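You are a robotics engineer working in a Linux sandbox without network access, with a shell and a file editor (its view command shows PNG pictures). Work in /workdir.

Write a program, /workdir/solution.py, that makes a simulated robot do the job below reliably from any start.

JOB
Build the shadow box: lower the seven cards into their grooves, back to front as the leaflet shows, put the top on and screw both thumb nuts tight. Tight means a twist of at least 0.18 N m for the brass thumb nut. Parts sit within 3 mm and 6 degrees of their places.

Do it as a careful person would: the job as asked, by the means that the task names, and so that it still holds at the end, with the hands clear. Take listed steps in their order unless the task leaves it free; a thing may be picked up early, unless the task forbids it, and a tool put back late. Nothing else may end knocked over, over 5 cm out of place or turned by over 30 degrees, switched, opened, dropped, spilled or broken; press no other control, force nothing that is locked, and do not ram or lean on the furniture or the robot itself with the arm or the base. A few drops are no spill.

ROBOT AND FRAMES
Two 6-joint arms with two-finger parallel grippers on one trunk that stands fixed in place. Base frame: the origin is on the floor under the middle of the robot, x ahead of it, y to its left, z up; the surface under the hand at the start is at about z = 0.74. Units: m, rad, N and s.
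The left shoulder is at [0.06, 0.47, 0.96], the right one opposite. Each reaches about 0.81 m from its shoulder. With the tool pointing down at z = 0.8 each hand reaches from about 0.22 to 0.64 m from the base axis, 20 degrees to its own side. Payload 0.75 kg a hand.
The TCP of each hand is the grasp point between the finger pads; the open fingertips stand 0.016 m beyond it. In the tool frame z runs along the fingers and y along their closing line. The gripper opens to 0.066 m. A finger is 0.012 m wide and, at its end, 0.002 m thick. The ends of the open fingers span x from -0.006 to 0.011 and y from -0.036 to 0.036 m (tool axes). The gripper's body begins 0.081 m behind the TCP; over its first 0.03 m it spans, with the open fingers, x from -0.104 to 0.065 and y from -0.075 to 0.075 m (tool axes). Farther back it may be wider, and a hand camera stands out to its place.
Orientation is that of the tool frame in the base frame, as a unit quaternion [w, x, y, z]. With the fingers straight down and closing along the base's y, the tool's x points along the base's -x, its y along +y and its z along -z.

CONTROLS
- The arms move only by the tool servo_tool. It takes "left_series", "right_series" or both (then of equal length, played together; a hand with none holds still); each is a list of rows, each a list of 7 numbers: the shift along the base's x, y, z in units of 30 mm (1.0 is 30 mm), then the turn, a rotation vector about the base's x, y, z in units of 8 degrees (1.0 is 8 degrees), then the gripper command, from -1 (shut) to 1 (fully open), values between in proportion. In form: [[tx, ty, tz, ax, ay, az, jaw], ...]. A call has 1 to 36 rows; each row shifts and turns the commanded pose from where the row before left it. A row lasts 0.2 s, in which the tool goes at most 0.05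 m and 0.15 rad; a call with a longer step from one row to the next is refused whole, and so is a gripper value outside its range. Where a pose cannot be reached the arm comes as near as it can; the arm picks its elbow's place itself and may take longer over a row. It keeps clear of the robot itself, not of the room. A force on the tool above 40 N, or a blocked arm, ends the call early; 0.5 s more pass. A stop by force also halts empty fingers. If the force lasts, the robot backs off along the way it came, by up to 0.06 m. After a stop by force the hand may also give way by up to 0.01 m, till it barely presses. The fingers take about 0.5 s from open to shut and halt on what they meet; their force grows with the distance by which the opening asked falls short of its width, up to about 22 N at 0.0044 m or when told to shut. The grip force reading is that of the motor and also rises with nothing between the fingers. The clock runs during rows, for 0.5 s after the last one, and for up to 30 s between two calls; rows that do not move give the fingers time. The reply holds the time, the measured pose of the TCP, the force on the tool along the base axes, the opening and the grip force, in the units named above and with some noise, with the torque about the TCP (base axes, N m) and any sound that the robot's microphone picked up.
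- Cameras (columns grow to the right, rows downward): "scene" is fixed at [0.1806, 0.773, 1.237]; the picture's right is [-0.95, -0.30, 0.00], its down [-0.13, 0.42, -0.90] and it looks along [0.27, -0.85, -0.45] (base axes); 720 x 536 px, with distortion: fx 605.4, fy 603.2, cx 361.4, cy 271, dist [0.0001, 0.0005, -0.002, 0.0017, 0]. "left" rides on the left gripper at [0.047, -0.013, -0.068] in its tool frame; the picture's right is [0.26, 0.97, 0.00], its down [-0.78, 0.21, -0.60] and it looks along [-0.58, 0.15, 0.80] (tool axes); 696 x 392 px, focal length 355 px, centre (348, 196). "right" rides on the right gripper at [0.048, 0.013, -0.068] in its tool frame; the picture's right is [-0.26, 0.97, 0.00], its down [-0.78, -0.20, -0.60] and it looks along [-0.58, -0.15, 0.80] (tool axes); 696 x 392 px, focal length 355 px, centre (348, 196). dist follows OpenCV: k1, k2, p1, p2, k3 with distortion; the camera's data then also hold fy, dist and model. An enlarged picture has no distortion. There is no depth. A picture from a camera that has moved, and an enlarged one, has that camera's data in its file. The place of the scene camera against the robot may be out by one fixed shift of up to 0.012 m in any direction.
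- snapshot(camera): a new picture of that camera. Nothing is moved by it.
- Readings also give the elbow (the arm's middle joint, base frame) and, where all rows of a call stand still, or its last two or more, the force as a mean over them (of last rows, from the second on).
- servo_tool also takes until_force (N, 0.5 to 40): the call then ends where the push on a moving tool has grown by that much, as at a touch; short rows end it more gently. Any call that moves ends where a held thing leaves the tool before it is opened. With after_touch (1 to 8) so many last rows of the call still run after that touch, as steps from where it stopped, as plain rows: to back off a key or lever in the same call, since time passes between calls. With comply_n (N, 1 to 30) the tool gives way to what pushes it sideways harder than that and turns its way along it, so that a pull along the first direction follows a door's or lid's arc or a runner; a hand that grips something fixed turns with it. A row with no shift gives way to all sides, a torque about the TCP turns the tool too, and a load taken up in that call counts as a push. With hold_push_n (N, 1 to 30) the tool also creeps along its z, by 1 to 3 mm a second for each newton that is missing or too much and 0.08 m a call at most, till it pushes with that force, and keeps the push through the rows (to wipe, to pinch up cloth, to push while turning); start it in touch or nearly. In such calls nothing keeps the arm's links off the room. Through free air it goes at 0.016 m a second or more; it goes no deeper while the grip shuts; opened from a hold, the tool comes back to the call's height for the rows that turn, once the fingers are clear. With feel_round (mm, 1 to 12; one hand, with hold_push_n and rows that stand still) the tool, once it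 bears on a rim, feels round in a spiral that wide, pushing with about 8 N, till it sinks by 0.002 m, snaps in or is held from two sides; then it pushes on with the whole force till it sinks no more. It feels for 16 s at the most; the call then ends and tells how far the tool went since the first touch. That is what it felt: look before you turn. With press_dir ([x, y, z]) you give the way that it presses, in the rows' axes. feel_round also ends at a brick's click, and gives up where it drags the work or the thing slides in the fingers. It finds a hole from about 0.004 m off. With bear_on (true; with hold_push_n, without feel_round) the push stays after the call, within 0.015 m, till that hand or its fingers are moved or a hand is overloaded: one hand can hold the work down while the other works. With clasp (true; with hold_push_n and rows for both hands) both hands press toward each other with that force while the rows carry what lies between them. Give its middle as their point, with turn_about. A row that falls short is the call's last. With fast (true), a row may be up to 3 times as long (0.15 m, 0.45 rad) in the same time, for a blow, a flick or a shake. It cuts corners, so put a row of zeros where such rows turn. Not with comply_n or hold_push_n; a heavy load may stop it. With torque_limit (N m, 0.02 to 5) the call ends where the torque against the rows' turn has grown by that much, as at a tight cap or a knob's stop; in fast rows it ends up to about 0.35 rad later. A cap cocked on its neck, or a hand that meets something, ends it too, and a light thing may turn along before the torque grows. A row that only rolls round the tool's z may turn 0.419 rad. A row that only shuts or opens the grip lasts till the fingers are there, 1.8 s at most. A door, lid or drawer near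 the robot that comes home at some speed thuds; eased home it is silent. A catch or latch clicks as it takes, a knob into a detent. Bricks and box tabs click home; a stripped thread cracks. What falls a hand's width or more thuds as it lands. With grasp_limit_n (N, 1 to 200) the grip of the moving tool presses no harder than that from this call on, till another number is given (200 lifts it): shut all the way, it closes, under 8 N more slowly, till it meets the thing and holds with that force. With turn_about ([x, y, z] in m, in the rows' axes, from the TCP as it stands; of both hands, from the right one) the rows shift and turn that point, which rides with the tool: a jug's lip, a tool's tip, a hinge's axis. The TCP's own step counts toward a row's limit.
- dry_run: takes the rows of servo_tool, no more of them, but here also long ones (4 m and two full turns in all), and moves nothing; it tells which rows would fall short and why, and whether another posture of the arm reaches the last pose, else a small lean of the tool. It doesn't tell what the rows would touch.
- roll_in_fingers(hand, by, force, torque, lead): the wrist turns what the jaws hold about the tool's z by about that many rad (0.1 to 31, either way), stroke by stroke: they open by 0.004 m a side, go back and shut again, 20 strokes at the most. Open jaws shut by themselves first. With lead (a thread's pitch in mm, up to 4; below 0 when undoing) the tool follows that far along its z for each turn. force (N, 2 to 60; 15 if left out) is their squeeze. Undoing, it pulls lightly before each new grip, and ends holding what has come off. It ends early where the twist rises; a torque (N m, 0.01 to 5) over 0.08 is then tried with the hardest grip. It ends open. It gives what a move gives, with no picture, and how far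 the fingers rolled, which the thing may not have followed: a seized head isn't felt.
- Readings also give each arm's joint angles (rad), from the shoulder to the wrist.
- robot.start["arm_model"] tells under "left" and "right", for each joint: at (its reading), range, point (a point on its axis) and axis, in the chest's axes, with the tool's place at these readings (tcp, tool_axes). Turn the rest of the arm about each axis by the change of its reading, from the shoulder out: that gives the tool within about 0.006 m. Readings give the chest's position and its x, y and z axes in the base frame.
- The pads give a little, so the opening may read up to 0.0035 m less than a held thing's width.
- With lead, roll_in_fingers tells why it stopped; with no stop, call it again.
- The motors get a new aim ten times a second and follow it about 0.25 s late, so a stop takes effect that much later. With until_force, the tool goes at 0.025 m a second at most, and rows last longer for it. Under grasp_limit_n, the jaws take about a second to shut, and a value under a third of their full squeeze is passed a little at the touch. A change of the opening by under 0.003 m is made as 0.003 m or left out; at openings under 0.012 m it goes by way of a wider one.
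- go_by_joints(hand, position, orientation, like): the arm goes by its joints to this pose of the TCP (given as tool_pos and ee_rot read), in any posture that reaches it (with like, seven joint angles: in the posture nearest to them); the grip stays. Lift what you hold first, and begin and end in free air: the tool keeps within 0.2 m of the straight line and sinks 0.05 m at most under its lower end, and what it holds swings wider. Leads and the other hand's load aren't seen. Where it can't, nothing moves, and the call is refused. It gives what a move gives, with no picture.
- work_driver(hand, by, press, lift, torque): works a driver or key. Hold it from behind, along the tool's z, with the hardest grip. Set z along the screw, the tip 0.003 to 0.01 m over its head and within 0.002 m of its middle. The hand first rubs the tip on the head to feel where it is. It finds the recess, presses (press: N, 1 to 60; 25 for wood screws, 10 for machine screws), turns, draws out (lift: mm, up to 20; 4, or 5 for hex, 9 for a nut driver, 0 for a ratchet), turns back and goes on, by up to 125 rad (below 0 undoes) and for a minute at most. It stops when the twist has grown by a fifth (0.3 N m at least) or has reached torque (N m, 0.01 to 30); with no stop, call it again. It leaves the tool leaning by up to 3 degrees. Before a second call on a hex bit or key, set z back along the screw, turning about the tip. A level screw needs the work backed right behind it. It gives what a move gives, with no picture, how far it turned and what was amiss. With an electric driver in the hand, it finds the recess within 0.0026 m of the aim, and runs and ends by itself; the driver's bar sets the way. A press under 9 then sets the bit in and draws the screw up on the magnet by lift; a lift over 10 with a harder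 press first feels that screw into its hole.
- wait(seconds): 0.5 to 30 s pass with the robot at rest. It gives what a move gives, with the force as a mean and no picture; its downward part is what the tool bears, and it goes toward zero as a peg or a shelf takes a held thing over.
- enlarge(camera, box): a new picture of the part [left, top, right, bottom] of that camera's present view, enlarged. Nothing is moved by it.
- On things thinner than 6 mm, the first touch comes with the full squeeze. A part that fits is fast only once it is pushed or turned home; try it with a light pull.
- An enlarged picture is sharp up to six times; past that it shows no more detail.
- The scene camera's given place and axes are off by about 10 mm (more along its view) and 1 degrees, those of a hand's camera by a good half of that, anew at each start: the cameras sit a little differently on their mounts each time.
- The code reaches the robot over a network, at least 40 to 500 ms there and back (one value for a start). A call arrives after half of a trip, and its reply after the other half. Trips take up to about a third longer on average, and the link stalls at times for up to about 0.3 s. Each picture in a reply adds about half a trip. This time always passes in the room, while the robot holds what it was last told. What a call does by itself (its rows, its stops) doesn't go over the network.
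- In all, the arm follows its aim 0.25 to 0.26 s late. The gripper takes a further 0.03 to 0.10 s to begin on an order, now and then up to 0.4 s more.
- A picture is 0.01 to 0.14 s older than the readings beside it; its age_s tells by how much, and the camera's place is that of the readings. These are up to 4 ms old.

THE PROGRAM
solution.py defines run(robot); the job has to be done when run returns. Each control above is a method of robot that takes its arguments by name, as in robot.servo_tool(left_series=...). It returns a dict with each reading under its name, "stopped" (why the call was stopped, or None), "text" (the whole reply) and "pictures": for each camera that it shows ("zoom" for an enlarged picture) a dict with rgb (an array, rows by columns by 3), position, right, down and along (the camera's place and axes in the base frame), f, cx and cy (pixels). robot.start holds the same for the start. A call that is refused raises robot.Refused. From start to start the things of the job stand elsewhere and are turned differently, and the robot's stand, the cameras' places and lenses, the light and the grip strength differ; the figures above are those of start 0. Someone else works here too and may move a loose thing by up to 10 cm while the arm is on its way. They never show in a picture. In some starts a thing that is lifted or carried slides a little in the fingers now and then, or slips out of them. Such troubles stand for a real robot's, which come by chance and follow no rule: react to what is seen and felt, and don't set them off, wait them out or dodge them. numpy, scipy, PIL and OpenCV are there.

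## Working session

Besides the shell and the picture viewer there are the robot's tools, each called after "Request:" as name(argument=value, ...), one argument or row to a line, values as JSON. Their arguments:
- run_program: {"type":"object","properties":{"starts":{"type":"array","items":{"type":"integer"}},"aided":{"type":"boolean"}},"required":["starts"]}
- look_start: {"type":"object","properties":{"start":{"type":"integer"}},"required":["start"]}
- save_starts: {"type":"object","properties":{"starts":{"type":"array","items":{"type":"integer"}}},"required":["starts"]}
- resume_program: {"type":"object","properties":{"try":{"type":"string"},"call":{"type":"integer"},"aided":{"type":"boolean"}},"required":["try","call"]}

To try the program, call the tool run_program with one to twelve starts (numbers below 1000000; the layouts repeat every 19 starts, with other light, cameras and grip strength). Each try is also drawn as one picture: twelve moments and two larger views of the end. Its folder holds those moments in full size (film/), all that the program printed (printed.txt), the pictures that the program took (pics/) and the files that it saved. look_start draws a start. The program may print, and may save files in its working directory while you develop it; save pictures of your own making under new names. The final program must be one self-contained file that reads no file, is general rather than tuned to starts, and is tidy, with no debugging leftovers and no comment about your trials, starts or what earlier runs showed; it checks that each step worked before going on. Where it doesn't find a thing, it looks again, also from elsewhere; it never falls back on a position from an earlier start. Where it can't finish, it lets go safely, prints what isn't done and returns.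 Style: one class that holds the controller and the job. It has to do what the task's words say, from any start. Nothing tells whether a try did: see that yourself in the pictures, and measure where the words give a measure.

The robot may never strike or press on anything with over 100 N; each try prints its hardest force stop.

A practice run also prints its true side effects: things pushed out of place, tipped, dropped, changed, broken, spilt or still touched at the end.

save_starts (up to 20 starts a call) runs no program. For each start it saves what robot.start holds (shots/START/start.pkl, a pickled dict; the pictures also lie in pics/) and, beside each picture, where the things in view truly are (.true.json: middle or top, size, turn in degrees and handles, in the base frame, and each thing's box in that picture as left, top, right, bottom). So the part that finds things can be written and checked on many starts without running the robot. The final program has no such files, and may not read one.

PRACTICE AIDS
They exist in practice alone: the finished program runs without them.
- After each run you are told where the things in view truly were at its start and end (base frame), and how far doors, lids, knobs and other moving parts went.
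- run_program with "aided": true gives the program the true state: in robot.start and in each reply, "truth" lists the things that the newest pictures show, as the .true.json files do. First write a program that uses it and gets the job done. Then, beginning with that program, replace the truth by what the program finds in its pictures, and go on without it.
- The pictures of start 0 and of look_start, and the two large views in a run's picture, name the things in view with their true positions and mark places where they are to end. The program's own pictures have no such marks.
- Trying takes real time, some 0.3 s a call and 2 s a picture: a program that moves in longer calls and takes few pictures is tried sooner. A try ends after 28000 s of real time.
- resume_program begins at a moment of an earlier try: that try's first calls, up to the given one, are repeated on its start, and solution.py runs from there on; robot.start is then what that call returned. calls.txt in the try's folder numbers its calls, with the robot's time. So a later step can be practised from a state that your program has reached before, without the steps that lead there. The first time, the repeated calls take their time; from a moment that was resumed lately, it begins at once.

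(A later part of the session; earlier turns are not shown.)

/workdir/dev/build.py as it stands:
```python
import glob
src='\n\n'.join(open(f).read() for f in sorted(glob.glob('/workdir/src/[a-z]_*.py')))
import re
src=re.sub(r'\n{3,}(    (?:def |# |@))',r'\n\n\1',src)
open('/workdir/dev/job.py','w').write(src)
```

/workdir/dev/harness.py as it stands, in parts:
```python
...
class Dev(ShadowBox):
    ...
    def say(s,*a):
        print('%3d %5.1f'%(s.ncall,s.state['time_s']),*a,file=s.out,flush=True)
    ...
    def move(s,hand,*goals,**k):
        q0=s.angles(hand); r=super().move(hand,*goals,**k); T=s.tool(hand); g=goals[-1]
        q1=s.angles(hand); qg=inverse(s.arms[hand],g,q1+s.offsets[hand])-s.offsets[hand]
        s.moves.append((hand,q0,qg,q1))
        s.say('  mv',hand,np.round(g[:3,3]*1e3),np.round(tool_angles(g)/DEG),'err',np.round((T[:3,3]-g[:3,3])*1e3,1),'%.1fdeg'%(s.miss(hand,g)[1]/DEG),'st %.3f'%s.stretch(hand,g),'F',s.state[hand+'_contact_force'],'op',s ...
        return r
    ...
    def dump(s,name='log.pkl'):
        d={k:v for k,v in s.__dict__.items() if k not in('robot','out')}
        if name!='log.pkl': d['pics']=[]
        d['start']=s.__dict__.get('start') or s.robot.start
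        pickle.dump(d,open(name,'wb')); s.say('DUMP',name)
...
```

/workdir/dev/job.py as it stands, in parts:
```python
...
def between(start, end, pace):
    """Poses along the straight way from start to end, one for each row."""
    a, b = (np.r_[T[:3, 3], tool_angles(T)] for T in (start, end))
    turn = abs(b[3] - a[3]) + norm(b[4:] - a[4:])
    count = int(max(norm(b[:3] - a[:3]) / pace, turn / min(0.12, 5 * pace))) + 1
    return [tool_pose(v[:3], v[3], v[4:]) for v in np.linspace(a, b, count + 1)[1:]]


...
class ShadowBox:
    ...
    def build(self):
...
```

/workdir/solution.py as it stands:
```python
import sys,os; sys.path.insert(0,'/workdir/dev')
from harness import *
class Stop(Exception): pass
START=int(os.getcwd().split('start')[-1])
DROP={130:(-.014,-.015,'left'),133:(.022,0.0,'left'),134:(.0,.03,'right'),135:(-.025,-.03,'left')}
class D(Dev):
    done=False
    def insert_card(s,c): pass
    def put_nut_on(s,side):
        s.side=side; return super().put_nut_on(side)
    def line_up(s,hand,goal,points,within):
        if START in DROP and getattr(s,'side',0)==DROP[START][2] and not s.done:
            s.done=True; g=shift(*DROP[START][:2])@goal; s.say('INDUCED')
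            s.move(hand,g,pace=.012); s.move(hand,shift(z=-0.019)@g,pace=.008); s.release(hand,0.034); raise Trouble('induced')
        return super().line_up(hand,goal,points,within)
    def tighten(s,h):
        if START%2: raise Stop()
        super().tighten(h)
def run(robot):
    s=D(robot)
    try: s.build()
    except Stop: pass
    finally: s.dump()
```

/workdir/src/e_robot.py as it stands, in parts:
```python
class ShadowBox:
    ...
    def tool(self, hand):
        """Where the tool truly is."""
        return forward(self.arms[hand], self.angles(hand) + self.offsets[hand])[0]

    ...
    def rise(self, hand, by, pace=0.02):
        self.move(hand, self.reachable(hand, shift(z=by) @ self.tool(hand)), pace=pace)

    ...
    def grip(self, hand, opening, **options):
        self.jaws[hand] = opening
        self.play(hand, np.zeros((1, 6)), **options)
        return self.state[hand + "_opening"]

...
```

```bash
cd /workdir && cat src/g_frame.py src/h_cards.py src/i_top.py
```

```text
    # The frame

    @staticmethod
    def pinch(hand, point, yaw, lean):
        """The tool pose that closes along the x axis of that yaw on the point, leaning toward its own side."""
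        axes = rotmat([0, 0, yaw]) @ tool_pose((0, 0, 0), SIDE[hand] * 90 * DEG, (-SIDE[hand] * lean, 0))[:3, :3]
        return pose(point - axes @ FINGERTIP, axes)

    def least_lean(self, hand, points, yaw):
        for lean in np.arange(24, 47, 2) * DEG:
            if all(self.stretch(hand, self.pinch(hand, point, yaw, lean)) < REACH for point in points):
                break
        return lean

    def join(self, solids):
        """Make a part that is in its place a part of the frame's model."""
        self.solids += solids
        self.shape = model(self.solids)

    def watch(self, hand):
        """Bring the hand to where it sees the frame and what is held over it."""
        goal = self.reachable(hand, self.viewpoint(hand, apply(self.frame, [0, 0, 0.118]), -SIDE[hand] * 58 * DEG, 28 * DEG, 0.28))
        distance, angle = self.miss(hand, goal)
        if distance > 0.025 or angle > 0.07:
            self.travel(hand, goal)

    def see_with_frame(self, hand, blockers=()):
        """A picture by the other hand, in which the frame is measured anew."""
        self.watch(OTHER[hand])
        pic = self.look(OTHER[hand], apply(self.frame, [0, 0, 0.128]), 1.2)
        back = inv(self.camera(pic))
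        fingers = finger_model(self.state[hand + "_opening"], whole=True)
        pic["clear"] = pic["clear"] & ~silhouette(pic, fingers, back @ self.tool(hand), 3)
        T, quality = self.sight_frame(pic, [(shape, back @ place) for shape, place in blockers])
        self.note("frame", quality, None if T is None else untwist(inv(self.frame) @ inv(back) @ T) * [1e3, 1e3, 1e3, 57, 57, 57])
        if quality < 0.4:
            raise Trouble("the frame is not in sight")
        self.frame = inv(back) @ T
        return pic

    def stud_stretch(self, place):
        """How far the arms must stretch to stand upright over the studs of a frame at that place."""
        return max(self.stretch(hand, tool_pose(apply(place, [0, side * STUD_Y, 0.12]), 0)) for hand, side in SIDE.items())

    def working_place(self):
        """The nearest free place on the tray at which both hands reach their studs from straight above."""
        x, y, _ = self.frame[:3, 3]
        ends = np.array([self.places[colour][1, 3] for colour in CARDS if colour in self.places]) - y
        room = [min([0.03, *(np.abs(ends[side * ends > 0]) - 0.16)]) for side in (-1, 1)]
        places = [level([to_x, to_y, self.floor], 0) for to_x in np.arange(min(self.rim + 0.062, x), x + MM, 0.004)
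                  for to_y in y + np.linspace(-room[0], room[1], 13)]
        return min(places, key=lambda place: 20 * max(self.stud_stretch(place) - 0.562, 0) + norm((place - self.frame)[:2, 3]))

    def carry_frame(self, hand, grip, width, goal):
        """Take the frame with that grip, given in its own axes, and set it down at the goal."""
        self.watch(OTHER[hand])
        for _ in range(3):
            above = shift(z=0.065) @ self.frame @ grip
            self.travel(hand, self.reachable(hand, above))
            self.see_with_frame(hand)
            if norm((self.frame @ grip - above)[:2, 3]) < 0.008:
                break
        self.grasp(hand, self.frame @ grip, 0.04, width)
        del self.taken[hand]
        start, end = self.tool(hand), goal @ grip
        self.move(hand, self.reachable(hand, shift(z=0.01) @ start), pace=0.008)
        self.move(hand, self.reachable(hand, shift(z=0.01) @ end), pace=0.015)
        self.settle(hand, self.reachable(hand, shift(z=0.006) @ end), 4 * MM, 2)
        self.move(hand, self.reachable(hand, shift(z=-0.002) @ end), pace=0.006, pressing=True)
        self.frame = self.tool(hand) @ inv(grip)
        self.release(hand, 0.04)
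        self.see_with_frame(hand)
        if norm((self.frame - goal)[:2, 3]) > 0.025:
            raise Trouble("the frame has not come along")

    def draw_frame_near(self):
        """Carry the empty frame by a side wall to the working place."""
        if self.stud_stretch(self.frame) > 0.575:
            hand = "left" if self.frame[1, 3] > 0 else "right"
            axes = tool_pose((0, 0, 0), 0, (0, -28 * DEG))[:3, :3]
            grip = pose([0, SIDE[hand] * 64.3 * MM, WALL_TOP - 0.016] - axes @ FINGERTIP, axes)
            self.carry_frame(hand, grip, 19.5 * MM, self.working_place())

    def put_box_back(self):
        """Carry the finished box by its knob to where the frame stood."""
        if norm((self.frame - self.home)[:2, 3]) > 0.03:
            hand = "left" if self.home[1, 3] > 0 else "right"
            held, _ = self.round_grip(hand, KNOB + [0, 0, WALL_TOP], self.frame, [self.home])
            self.carry_frame(hand, inv(held), 21.4 * MM, self.home)
    # The cards

    def take_card(self, hand, colour):
        """Pinch the card in its holder. Returns its pose in the tool's frame."""
        card = self.places[colour]
        top, yaw = apply(card, [0, 0, CARD_HEIGHT]), yaw_of(card)
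        over_frame = apply(self.frame, [GROOVES[colour], 0, STUD_TOP + CARD_HEIGHT + 0.03])
        lean = self.least_lean(hand, [top + [0, 0, 0.02], over_frame], yaw)
        self.travel(hand, self.pinch(hand, top + [0, 0, 0.06], yaw, lean))
        self.move(hand, self.reachable(hand, self.pinch(hand, top + [0, 0, 0.04], yaw, lean)))
        guesses = [level(card[:3, 3], yaw + turn) for turn in np.arange(-12, 13, 3) * DEG]
        seen, quality = self.fit_standing(painted(self.look(hand), colour), CARD, guesses, 0.015, [0.01, 0.01, 0.001, 0.003, 0.02, 0.05])
        self.note(colour, quality, None if seen is None else ((apply(seen, [0, 0, CARD_HEIGHT]) - top) / MM, rotvec(seen[:3, :3]) / DEG))
        if quality < 0.1:
            raise Trouble("it is not where it was seen")
        card = level(card[:3, 3], yaw_of(seen)) @ shift(-apply(inv(seen), top)[0])
        self.grasp(hand, self.pinch(hand, apply(card, [0, 0, CARD_HEIGHT - 0.008]), yaw_of(card), lean), 0.024, 2.4 * MM)
        return inv(self.tool(hand)) @ card

    def square_card(self, hand, held, square):
        """Turn the card back square in the fingers by rocking it over its low corner, beside its holder."""
        beside = shift(-0.025) @ self.taken[hand]
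        corner = min(CORNERS, key=lambda point: apply(beside @ held, point)[2])
        touch = pose(apply(beside @ (square - held), corner)) @ beside
        self.travel(hand, shift(z=0.05) @ touch, 0.24)
        self.settle(hand, shift(z=0.03) @ touch, 4 * MM)
        self.move(hand, shift(z=-0.008) @ touch, shift(z=-0.008) @ beside, pace=0.008, pressing=True)

    def measure_card(self, hand, colour, held):
        """Find the frame and the held card in the other hand's picture. Returns the card's pose in the tool's frame."""
        pic = self.see_with_frame(hand, [(CARD, self.tool(hand) @ held)])
        back = inv(self.camera(pic))
        tool, blockers = back @ self.tool(hand), [(FRAME, back @ self.frame)]
        slips = [shift(y=y) @ pivot(np.array([0, 0, CARD_HEIGHT]), [roll * DEG, 0, 0])
                 for y in np.linspace(-0.02, 0.02, 5) for roll in range(-28, 29, 4)]
        T, quality = fit_held(painted(pic, colour), CARD, tool @ held, slips, 0.05 * pic["f"], [0.01] * 3 + [0.1] * 3, blockers)
        self.note(colour, quality, None if T is None else untwist(shift(-GROOVES[colour]) @ inv(back @ self.frame) @ T) * [1e3, 1e3, 1e3, 57, 57, 57],
                  "moved", None if T is None else untwist(inv(tool @ held) @ T) * [1e3, 1e3, 1e3, 57, 57, 57])
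        if quality < 0.5:
            raise Trouble("it is not in the fingers")
        # The picture is least sure of the distance, which the pinch tells as well.
        tip = apply(tool, FINGERTIP)
        return inv(tool) @ pose(tip * 0.5 * apply(inv(T), tip)[0] / (tip @ T[:3, 0])) @ T

    def card_is_home(self, hand, colour):
        """Whether the other hand sees the card's colour end just where its top edge belongs."""
        seat = shift(GROOVES[colour], 0, GROOVE_FOOT)
        pic = painted(self.see_with_frame(hand, [(CARD, self.frame @ seat)]), colour)
        points = [[(0, y, CARD_HEIGHT + over * MM) for y in np.linspace(-0.04, 0.04, 17)] for over in (-5, -3, 5, 7, 9, 11)]
        share = sample(pic["paint"], project(pic, apply(inv(self.camera(pic)) @ self.frame @ seat, points)))
        self.note("seat", colour, share.mean(1))
        if share[:2].mean() - share[2:].mean() < 0.3:
            return False
        self.join([with_edges(card_solid(GROOVES[colour] / MM, GROOVE_FOOT / MM), 0)])
        return True

    def insert_card(self, colour):
        if self.again and self.card_is_home("right", colour):
            return
        if self.again or colour not in self.places:
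            self.find(colour)
        hand = self.nearer_hand(self.places[colour][:3, 3])
        self.watch(OTHER[hand])
        held = square = self.take_card(hand, colour)

        def holding_at(height, aside=(0, 0)):
            return self.frame @ shift(GROOVES[colour] + aside[0], aside[1], height) @ inv(held)

        self.carry(hand, holding_at(STUD_TOP + 0.015))
        for aside in SEARCH:
            held = self.measure_card(hand, colour, held)
            if self.is_awkward(hand, holding_at(STUD_TOP + 0.008)):
                self.square_card(hand, held, square)
                held = square
                self.carry(hand, holding_at(STUD_TOP + 0.015))
                continue
            self.settle(hand, holding_at(STUD_TOP + 0.008), 3 * MM)
            self.line_up(hand, holding_at(WALL_TOP + 0.005, aside), apply(held, CORNERS), [1.2 * MM, 2 * MM])
            self.move(hand, holding_at(WALL_TOP - 0.017, aside), pace=0.008, pressing=True)
            held = self.measure_card(hand, colour, held)
            off = apply(shift(-GROOVES[colour]) @ inv(self.frame) @ self.tool(hand) @ held, CORNERS) - CORNERS
            self.note("corners", off.ravel() / MM)
            if (np.abs(off) < [3.8 * MM, 6 * MM, WALL_TOP - 0.01]).all():
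                break
            self.rise(hand, 0.04, pace=0.012)
        else:
            raise Trouble("it does not enter its groove")
        self.move(hand, holding_at(GROOVE_FOOT + 0.012), pace=0.012, pressing=True)
        self.release(hand, 0.014)
        if not self.card_is_home(hand, colour):
            raise Trouble("it has not gone down its groove")
    # The top

    def strain(self, hand, T):
        """How awkward it is for the arm to have its tool at T."""
        yaw, *lean = tool_angles(T)
        return (max(self.stretch(hand, T) - 0.56, 0) / 0.02) ** 4 + ((SIDE[hand] * yaw / DEG - 20) / 80) ** 4 + (norm(lean) / DEG / 30) ** 2

    def has_room(self, T):
        """Whether a hand at T keeps clear of the box and the cards' holders."""
        things = [(self.shape, self.frame)] + [(HOLDER, self.places[colour]) for colour in CARDS if colour in self.places]
        parts = finger_model(ROUND_OPENING, whole=True), GRIPPER
        return all(gap(thing, part, inv(place) @ T) > 2 * MM for thing, place in things for part in parts)

    def round_grip(self, hand, point, place, goals):
        """The grip on a round part that suits its place and one of its goals best. Returns the part's pose in the tool's frame, and that goal."""
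        choices = []
        for lean in range(-30, 31, 10):
            for yaw in ALL_ROUND:
                axes = rotmat([0, 0, yaw]) @ tool_pose((0, 0, 0), 0, (0, -lean * DEG))[:3, :3]
                grip = pose(point - axes @ FINGERTIP, axes)
                strain, best = min((self.strain(hand, goal @ grip), k) for k, goal in enumerate(goals))
                choices.append((strain + self.strain(hand, place @ grip) + 5 * (lean < 0), grip, goals[best]))
        for _, grip, goal in sorted(choices, key=lambda choice: choice[0]):
            if not any(self.is_awkward(hand, T @ grip) for T in (place, goal)):
                if self.has_room(place @ grip) and self.has_room(place @ grip @ shift(z=-0.045)):
                    return inv(grip), goal
        raise Trouble("the hand has no room to take it")

    def measure_top(self, hand, held):
        """Find the frame and the held top in the other hand's picture. Returns the top's pose in the tool's frame."""
        pic = self.see_with_frame(hand, [(TOP, self.tool(hand) @ held)])
        tool = inv(self.camera(pic)) @ self.tool(hand)
        slips = [pivot(KNOB, np.array([x, y, z]) @ held[:3, :3] * DEG) for x in (-6, 0, 6) for y in range(-24, 25, 6) for z in (-6, 0, 6)]
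        T, quality = fit_held(pic, TOP, tool @ held, slips, 0.04 * pic["f"], [0.01] * 3 + [0.1] * 3)
        if quality < 0.5:
            raise Trouble("it is not in the fingers")
        self.note("top", quality, untwist(inv(self.frame) @ self.camera(pic) @ T) * [1e3, 1e3, 1e3, 57, 57, 57],
                  "moved", untwist(inv(tool @ held) @ T) * [1e3, 1e3, 1e3, 57, 57, 57])
        return inv(tool) @ T

    def top_is_on(self, hand):
        """Whether the other hand sees the top lie flat on the frame."""
        seat = shift(z=WALL_TOP)
        pic = self.see_with_frame(hand, [(TOP, self.frame @ seat)])
        frame = inv(self.camera(pic)) @ self.frame
        T, quality, _ = fit(pic, TOP, [frame @ seat], 0.03 * pic["f"], [0.01] * 3 + [0.1] * 3)
        self.note("top on", quality, None if T is None else apply(inv(frame @ seat) @ T - np.eye(4), STUDS).ravel() / MM)
        if quality < 0.62:
            return False
        off = apply(inv(frame @ seat) @ T, STUDS) - STUDS
        if np.abs(off).max() > 3 * MM:
            return False
        self.join(top_solids(*np.clip(off.mean(0)[:2] / MM, -0.8, 0.8), WALL_TOP / MM))
        return True

    def put_top_on(self):
        if self.again and self.top_is_on("right"):
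            return
        top = self.find("top")
        hand = self.nearer_hand(top[:3, 3])
        self.watch(OTHER[hand])
        ends = [self.frame @ level([0, 0, STUD_TOP], turn) for turn in (0, np.pi)]
        held, end = self.round_grip(hand, KNOB, top, ends)
        turn = inv(ends[0]) @ end
        self.travel(hand, shift(z=0.05) @ top @ inv(held))
        pic = self.look(hand)
        back = inv(self.camera(pic))
        T, quality, _ = fit(pic, TOP, [back @ top], 0.06 * pic["f"], [0.005] * 3 + [0.03] * 3, slide=True)
        self.note("top", quality, None if T is None else untwist(inv(back @ top) @ T) * [1e3, 1e3, 1e3, 57, 57, 57])
        if quality < 0.45:
            raise Trouble("it is not where it was seen")
        top = inv(back) @ T
        self.grasp(hand, top @ inv(held), ROUND_OPENING, 21.4 * MM)
        held = inv(self.tool(hand)) @ top

        def holding_at(height, aside=(0, 0)):
            return self.frame @ shift(*aside, height) @ turn @ inv(held)

        self.carry(hand, holding_at(STUD_TOP + 0.027))
        for aside in SEARCH:
            held = self.measure_top(hand, held)
            self.move(hand, holding_at(STUD_TOP + 0.008), pace=0.012)
            held = self.measure_top(hand, held)
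            self.line_up(hand, holding_at(STUD_TOP + 0.004, aside), apply(held, STUDS), 1 * MM)
            self.move(hand, holding_at(STUD_TOP - 0.012, aside), pace=0.006, pressing=True)
            held = self.measure_top(hand, held)
            if (apply(inv(self.frame) @ self.tool(hand) @ held, STUDS)[:, 2] < STUD_TOP - 0.005).all():
                break
            self.rise(hand, 0.02, pace=0.012)
        else:
            raise Trouble("it does not go onto the studs")
        self.move(hand, holding_at(WALL_TOP), pace=0.008, pressing=True)
        self.release(hand, 0.04)
        if not self.top_is_on(hand):
            raise Trouble("it does not lie on the frame")
```

```bash
cd /workdir && cat src/j_nuts.py src/k_job.py; cat dev/harness.py dev/rep.py dev/final.py
```

```text
    # The nuts

    def measure_nut(self, pic, guess):
        """The pose in the tool's frame of the nut that is near the fingers."""
        eye = self.eyes[pic["hand"]]
        slips = [pivot(NUT_GRIP, tip * DEG * guess[1, :3]) for tip in range(-30, 31, 5)]
        T, quality = fit_held(pic, NUT, inv(eye) @ guess, slips, 0.1 * pic["f"], [0.01, 0.01, 0.01, 0.06, 0.06, 0.001], slide=True)
        if quality < 0.55:
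            self.note("nut", quality)
            raise Trouble("the nut is not at the fingers")
        self.note("nut", quality, untwist(inv(guess) @ eye @ T) * [1e3, 1e3, 1e3, 57, 57, 57], (eye @ T)[:3, 3] / MM,
                  "in frame", (inv(self.frame) @ self.camera(pic) @ T)[:3, 3] / MM)
        return eye @ T

    def measure_nut_and_stud(self, hand, guess, side):
        """Measure the nut, and that side's stud under it, in one picture by that hand."""
        pic = self.look(hand)
        nut = self.measure_nut(pic, guess)
        camera = self.camera(pic)
        back = inv(camera)
        blockers = [(NUT, back @ self.tool(hand) @ nut)]
        T, quality, _ = fit(pic, self.shape, [back @ self.frame], 0.08 * pic["f"], [0.005] * 3 + [0.01] * 3, blockers, slide=True)
        self.note("box", quality, None if T is None else untwist(inv(self.frame) @ inv(back) @ T) * [1e3, 1e3, 1e3, 57, 57, 57])
        if quality > 0.4:
            # From so near only a part of the box shows, which tells little of its distance and its tilt.
            stud = np.array([0, SIDE[side] * STUD_Y, THREAD_TOP])
            known, seen = apply(back @ self.frame, stud), apply(T, stud)
            seen *= 0.3 + 0.7 * norm(known) / norm(seen)
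            self.frame = level(apply(camera, seen), yaw_of(camera @ T)) @ pose(-stud)
        return nut

    def nut_is_on(self, hand, side):
        """Whether the other hand sees a nut sit on the thread of that side's stud."""
        seat = shift(0, SIDE[side] * STUD_Y, THREAD_TOP)
        pic = self.see_with_frame(hand, [(NUT, self.frame @ seat)])
        expected = inv(self.camera(pic)) @ self.frame @ seat
        T, quality, _ = refine(pic, NUT, expected, [0.002] * 3 + [0.03, 0.03, 0.001], reaches=(4, 3, 2))
        self.note("nut on", quality, None if T is None else untwist(inv(expected) @ T) * [1e3, 1e3, 1e3, 57, 57, 57])
        if quality < 0.5:
            return False
        self.join([with_edges(cone(0, SIDE[side] * STUD_Y / MM, (NUT_SEAT / MM + 4, THREAD_TOP / MM + 13), (12.85, 12.85)), 0)])
        return True

    def put_nut_on(self, side):
        if self.again and self.nut_is_on("right", side):
            return
        nut = level(self.find("nut")[:3, 3], 0)
        hand, stud = self.nearer_hand(nut[:3, 3]), SIDE[side] * STUD_Y
        self.watch(OTHER[hand])
        ends = [self.frame @ level([0, stud, STUD_TOP + 0.015], turn) for turn in ALL_ROUND]
        held, end = self.round_grip(hand, NUT_GRIP, nut, ends)
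        turn = inv(ends[0]) @ end
        self.travel(hand, nut @ inv(held) @ shift(z=-0.045))
        seen = self.tool(hand) @ self.measure_nut(self.look(hand), inv(self.tool(hand)) @ nut)
        nut = level(seen[:3, 3], 0)
        self.grasp(hand, nut @ inv(held), ROUND_OPENING, 25.4 * MM)
        held = inv(self.tool(hand)) @ nut

        def holding_at(height, aside=(0, 0)):
            return self.frame @ shift(aside[0], stud + aside[1], height) @ turn @ inv(held)

        self.carry(hand, holding_at(STUD_TOP + 0.03))
        for aside in SEARCH:
            self.see_with_frame(hand, [(NUT, self.tool(hand) @ held)])
            self.move(hand, holding_at(STUD_TOP + 0.014), pace=0.012)
            held = self.measure_nut_and_stud(hand, held, side)
            self.line_up(hand, holding_at(STUD_TOP + 0.004, aside), [held[:3, 3]], 0.8 * MM)
            self.move(hand, holding_at(THREAD_TOP - 0.002, aside), pace=0.006, pressing=True)
            held = self.measure_nut(self.look(hand), held)
            nut = inv(self.frame) @ self.tool(hand) @ held
            self.note("hole", (nut[:3, 3] - [0, stud, 0]) / MM, np.arccos(nut[2, 2]) / DEG)
            if nut[2, 3] < THREAD_TOP + 0.004 and norm(nut[:2, 2]) < 10 * DEG:
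                break
            self.rise(hand, 0.015, pace=0.012)
        else:
            raise Trouble("it does not go onto its stud")
        self.release(hand, 0.04)
        if not self.nut_is_on(hand, side):
            raise Trouble("it does not sit on its stud")

    def wrist(self, hand):
        """The last joint's angle, counted the way that tightens."""
        return -SIDE[hand] * self.angles(hand)[5]

    def roll(self, hand, by, rate=0.41, **options):
        """Set the jaws, then turn the last joint alone."""
        count = int(abs(by) / rate) + 1
        return self.play(hand, [np.zeros(6)] + [np.r_[0, 0, 0, self.spindles[hand] * by / count]] * count, **options)

    def find_spindle(self, hand, by):
        """Learn the axis of the commanded pose, from which the tool sags, by the wobble of a roll in free air."""
        self.spindles[hand] = before = self.reading(hand)[:3, 2]
        turn = rotmat(before * by)
        self.roll(hand, by)
        wobble = np.linalg.lstsq(turn - np.eye(3), self.reading(hand)[:3, 2] - before, rcond=1e-3)[0]
        self.spindles[hand] = unit(before + turn @ wobble)
        self.note("wobble", wobble * 1e3)

    def steady_box(self, hand):
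        """Hold the box by the nut on the hand's side, too lightly to undo it."""
        nut = self.frame @ shift(0, SIDE[hand] * STUD_Y, NUT_SEAT + 0.003)
        grip = self.pinch(hand, apply(nut, [0, 0, 0.01]), yaw_of(self.frame), 55 * DEG) @ shift(z=0.004)
        self.jaws[hand] = 0.05
        self.travel(hand, shift(z=0.02) @ grip @ shift(z=-0.03))
        self.move(hand, grip @ shift(z=-0.025))
        seen = self.tool(hand) @ self.measure_nut(self.look(hand), inv(self.tool(hand)) @ nut)
        grip = pose((seen - nut)[:3, 3]) @ grip
        self.move(hand, grip, pace=0.012)
        self.settle(hand, grip, 1.8 * MM)
        if self.grip(hand, 0, grasp_limit_n=12) < 0.02:
            raise Trouble("the other hand missed its hold")

    def centre_on_nut(self, hand):
        """Bring the fingers round the nut, just over the top and with the wrist's axis on the stud. Returns the nut's height."""
        seat = shift(0, SIDE[hand] * STUD_Y, NUT_SEAT)
        for _ in range(5):
            nut = self.tool(hand) @ self.measure_nut_and_stud(hand, inv(self.tool(hand)) @ self.frame @ seat @ shift(z=0.003), hand)
            goal = tool_pose([*nut[:2, 3], (self.frame @ seat)[2, 3] + 0.019], yaw_of(self.frame) + 90 * DEG) @ shift(-0.7 * MM)
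            off = apply(inv(goal), self.tool(hand)[:3, 3])
            self.note("off", off / MM)
            if (np.abs(off) < [2 * MM, 3.5 * MM, 1.9 * MM]).all():
                break
            if off[2] < -0.015:
                self.settle(hand, shift(z=0.018) @ goal, 2.5 * MM)
            self.move(hand, goal, pace=0.012)
            self.settle(hand, goal, 1.4 * MM, 3)
        return (inv(self.frame @ seat) @ nut)[2, 3]

    def firm_up(self, hand):
        """Turn the gripped nut on in small steps. Returns the greatest twist that the wrist bore over two of them."""
        twists, most = [0], 0
        while len(twists) < 10 and most < FIRM:
            self.play(hand, [np.r_[0, 0, 0, self.spindles[hand] * 0.04]] + [np.zeros(6)] * 2)
            if self.state[hand + "_opening"] < 0.021:
                break
            twists.append(-np.dot(self.state[hand + "_wrist_torque"], self.reading(hand)[:3, 2]))
            self.note("twist", twists[-1], self.state[hand + "_opening"], self.wrist(hand), self.state[hand + "_finger_force"])
            most = max(most, np.mean(twists[-2:]))
        return most

    def tighten(self, hand):
        """Screw the nut on the hand's side down, stroke by stroke, while the other hand holds the box."""
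        self.steady_box(OTHER[hand])
        for _ in range(4):
            self.jaws[hand] = 0.036
            self.travel(hand, tool_pose(apply(self.frame, [0, SIDE[hand] * STUD_Y, 0.155]), yaw_of(self.frame) - 50 * DEG))
            self.find_spindle(hand, -140 * DEG)
            for _ in range(20):
                height, start = self.centre_on_nut(hand), self.wrist(hand)
                self.note("height", height / MM)
                self.jaws[hand] = 0
                if self.roll(hand, min(3.6, 2.6 - start), 0.41 if height > 1.3 * MM else 0.2, torque_limit=0.12):
                    break
                self.jaws[hand] = 0.036
                self.roll(hand, start - self.wrist(hand))
            else:
                raise Trouble("the nut does not run down")
            borne = self.firm_up(hand) if height < 2.5 * MM else 0
            self.release(hand, 0.036)
            if borne > TIGHT:
                break
        else:
            raise Trouble("the nut does not get tight")
        print(f"The {hand} nut is down and bore {borne:.2f} N m.")
        self.grip(OTHER[hand], 0.05, grasp_limit_n=200)
        self.release(OTHER[hand], 0.05)
    # The job

    def let_go(self):
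        """Put what the hands hold back where it was taken, and lift them clear."""
        for hand in SIDE:
            if hand in self.taken and not self.is_empty(hand):
                self.rise(hand, 0.03)
                self.travel(hand, shift(z=0.03) @ self.taken[hand], 0.23)
                self.settle(hand, shift(z=0.02) @ self.taken[hand])
                self.move(hand, self.taken[hand], pace=0.008, pressing=True)
            self.grip(hand, min(self.state[hand + "_opening"] + 0.02, OPEN), grasp_limit_n=200)
            self.release(hand, self.jaws[hand])

    def recover(self):
        """Empty the hands and make sure of the frame's place."""
        self.let_go()
        if self.home is not None:
            try:
                self.see_with_frame("right")
            except Trouble:
                self.seek_frame()

    def attempt(self, name, step, *arguments):
        """Do a step, starting it anew where it goes wrong. Returns whether it is done."""
        for count in range(5):
            self.again = count > 0
            try:
                self.note("STEP", name)
                if self.again:
                    self.recover()
                step(*arguments)
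                return True
            except Trouble as trouble:
                self.note("TROUBLE", name, trouble)
                print(f"Trouble with {name}: {trouble}.")
        return False

    def clear_hands(self, holding):
        if holding:
            self.let_go()
        for hand, side in SIDE.items():
            self.park(hand, side * 0.28)

    def build(self):
        steps = [("finding the parts", self.survey), ("drawing the frame near", self.draw_frame_near)]
        steps += [(f"putting the {colour} card in", self.insert_card, colour) for colour in CARDS]
        steps += [("putting the top on", self.put_top_on)]
        steps += [(f"putting the {side} nut on", self.put_nut_on, side) for side in SIDE]
        steps += [(f"tightening the {side} nut", self.tighten, side) for side in ("right", "left")]
        steps += [("putting the box back", self.put_box_back)]
        while steps and self.attempt(*steps[0]):
            del steps[0]
        self.attempt("clearing the hands", self.clear_hands, bool(steps))
        print("Not done: " + "; ".join(step[0] for step in steps) + "." if steps else "The shadow box is built.")
        self.note("DONE", len(steps))


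def run(robot):
    ShadowBox(robot).build()
import sys,pickle,time,traceback,numpy as np
sys.path.insert(0,'/workdir/dev')
import job
from job import *
np.set_printoptions(precision=2,suppress=True,linewidth=200)
class Dev(ShadowBox):
    def __init__(s,robot):
        s.ncall=0; s.pics=[]; s.out=open('log.txt','w'); s.t0=time.time(); s.tag=''; s.moves=[]
        super().__init__(robot)
    def say(s,*a):
        print('%3d %5.1f'%(s.ncall,s.state['time_s']),*a,file=s.out,flush=True)
    def note(s,*a): s.say(*[round(float(x),3) if isinstance(x,(float,np.floating)) else x for x in a])
    def call(s,name,**k):
        r=super().call(name,**k); s.ncall+=1
        if name not in('servo_tool','snapshot','enlarge','wait') or r['stopped']:
            s.say('  ',name,'STOP' if r['stopped'] else '',r['stopped'],[l for l in r['text'].split('\n') if not l.startswith(('left_','right_','chest','time_s','truth','left joints','right joints'))])
        return r
    def move(s,hand,*goals,**k):
        q0=s.angles(hand); r=super().move(hand,*goals,**k); T=s.tool(hand); g=goals[-1]
        q1=s.angles(hand); qg=inverse(s.arms[hand],g,q1+s.offsets[hand])-s.offsets[hand]
        s.moves.append((hand,q0,qg,q1))
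        s.say('  mv',hand,np.round(g[:3,3]*1e3),np.round(tool_angles(g)/DEG),'err',np.round((T[:3,3]-g[:3,3])*1e3,1),'%.1fdeg'%(s.miss(hand,g)[1]/DEG),'st %.3f'%s.stretch(hand,g),'F',s.state[hand+'_contact_force'],'op',s.state[hand+'_opening'])
        return r
    def look(s,hand,*a,**k):
        p=super().look(hand,*a,**k)
        s.pics.append({**{k:p[k] for k in ('f','cx','cy','hand','angles','opening','turned')},'png':cv2.imencode('.png',p['rgb'])[1],'tag':s.tag,'frame':s.frame,'nsol':len(s.solids),'call':s.ncall,'truth':s.state.get('truth'),'both':{h:(s.angles(h),s.state[h+'_opening']) for h in SIDE}})
        return p
    def dump(s,name='log.pkl'):
        d={k:v for k,v in s.__dict__.items() if k not in('robot','out')}
        if name!='log.pkl': d['pics']=[]
        d['start']=s.__dict__.get('start') or s.robot.start
        pickle.dump(d,open(name,'wb')); s.say('DUMP',name)
def restore(f):
    d=pickle.load(open(f,'rb')); s=Dev.__new__(Dev); s.__dict__.update(d); s.out=sys.stdout
    s.robot=type('R',(),{'start':d['start']})
    for p in s.pics: p['rgb']=cv2.imdecode(p['png'],1)
    return s

def resume(robot,f):
    s=restore(f); s.robot=robot; s.state=robot.start; s.out=open('log.txt','w'); s.pics=[]
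    return s
import sys,re,glob
for d in sorted(glob.glob('/workdir/runs/%s_start*'%sys.argv[1])):
    L=open(d+'/log.txt').read().split('\n'); print('==',d.split('/')[-1],L[-2][:12])
    steps=[(i,l) for i,l in enumerate(L) if ' STEP ' in l]
    for (i,l),(j,_) in zip(steps,steps[1:]+[(len(L),'')]):
        seg=L[i:j]; name=l.split('STEP ')[1]; c0=int(l.split()[0]); c1=int(seg[-1].split()[0]) if seg[-1] else int(seg[-2].split()[0])
        f=lambda pat:[m.group(1) for x in seg for m in [re.search(pat,x)] if m]
        F=[max(abs(float(v)) for v in x.split(',')) for x in f(r' F \[(.*?)\]')]
        Fz=[float(x.split(',')[2]) for x in f(r' F \[(.*?)\]')]
        out='%3d %-28s n=%3d Fz%4.0f'%(c0,name.replace('putting ','')[:28],c1-c0,max(Fz or [0]))
        if 'finding' in name: out+=' '+' '.join(f(r'calibrated (.*)'))
        if 'card' in name:
            c=name.split()[2]; out+=' q '+' '.join(f(r'\d %s (\d[\.\d]{0,3})'%c))+' fr '+min(f(r'\d frame (\d[\.\d]{0,3})') or ['-'])+' seat '+' '.join(f(r'seat \w+ (.*)'))
            mv=[max(abs(float(v)) for v in x.split()) for x in f(r'moved \[(.*?)\]')]; out+=' mv '+' '.join('%.0f'%m for m in mv)
        if 'top' in name: out+=' q '+' '.join(f(r'\d top (\d[\.\d]{0,3})'))+' '+(f(r'holes (.*)') or [''])[-1]+' mv '+' '.join('%.0f'%max(abs(float(v)) for v in x.split()) for x in f(r'moved \[(.*?)\]'))
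        if 'nut on' in name: out+=' find '+' '.join(f(r'find nut (\d[\.\d]{0,3})'))+' q '+min(f(r'\d nut (\d[\.\d]{0,3})') or ['-'])+' tries %d'%(len(f(r'\d (box) '))//2)+' '+(f(r'hole (.*)') or [''])[-1]
        if 'tighten' in name: out+=' q '+min(f(r'\d nut (\d[\.\d]{0,3})') or ['-'])+' box '+min(f(r'\d box (\d[\.\d]{0,3})') or ['-'])+' strokes %d h %s'%(len(f(r'(height)')),(f(r'height (.*)') or [''])[-1])+' twist '+' '.join(f(r'twist (\S+)'))+' G '+(f(r'twist .* (\S+)$') or [''])[0]
        if 'frame' in name or 'box' in name: out+=' '+' '.join(f(r'\d frame (.*)')[-1:])
        print(out)
        for x in seg:
            if 'TROUBLE' in x or ('STOP' in x and 'torque grew' not in x): print('      !!',x[:260])
import ast,re,subprocess
subprocess.run(['python3','/workdir/dev/build.py'])
src=open('/workdir/dev/job.py').read(); drop=set()
for n in ast.walk(ast.parse(src)):
    if (isinstance(n,ast.Expr) and isinstance(n.value,ast.Call) and getattr(n.value.func,'attr','')=='note') or (isinstance(n,ast.Assign) and getattr(n.targets[0],'attr','')=='tag') or (isinstance(n,ast.FunctionDef) and n.name=='note'):
        drop|=set(range(n.lineno-1,n.end_lineno))
src='\n'.join(l for i,l in enumerate(src.split('\n')) if i not in drop)
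src=re.sub(r'\n{3,}(    (?:def |# |@))',r'\n\n\1',src); src=re.sub(r'\n{4,}','\n\n\n',src)
compile(src,'s','exec'); assert 'note(' not in src and '.tag' not in src
open('/workdir/solution.py','w').write(src); print(len(src.split('\n')),'lines')
```

```bash
cd /workdir && cat > dev/devtest.py <<'EOF'
import sys,os; sys.path.insert(0,'/workdir/dev')
from harness import *
START=int(os.getcwd().split('start')[-1])
# own test drops: (what, fraction of the carry)
DROP={140:('left',.35),141:('left',.6),142:('right',.5),143:('top',.3),144:('top',.55),145:('left',.8)}
class D(Dev):
    done=False; what=None
    def put_top_on(s):
        s.what='top'; return super().put_top_on()
    def put_nut_on(s,side):
        s.what=side; return super().put_nut_on(side)
    def carry(s,hand,goal):
        if START in DROP and s.what==DROP[START][0] and not s.done:
            s.done=True; s.rise(hand,0.025,pace=.012); s.rise(hand,goal[2,3]-s.tool(hand)[2,3],pace=.03)
            path=between(s.tool(hand),goal,.005); s.move(hand,path[int(DROP[START][1]*len(path))]); s.say('INDUCED')
            s.grip(hand,.045); s.grip(hand,0); s.move(hand,goal)
        return super().carry(hand,goal)
def run(robot):
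    s=D(robot)
    try: s.build()
    finally: s.dump()
EOF
python3 dev/build.py; cp dev/devtest.py solution.py
```

```text
(no output)
```

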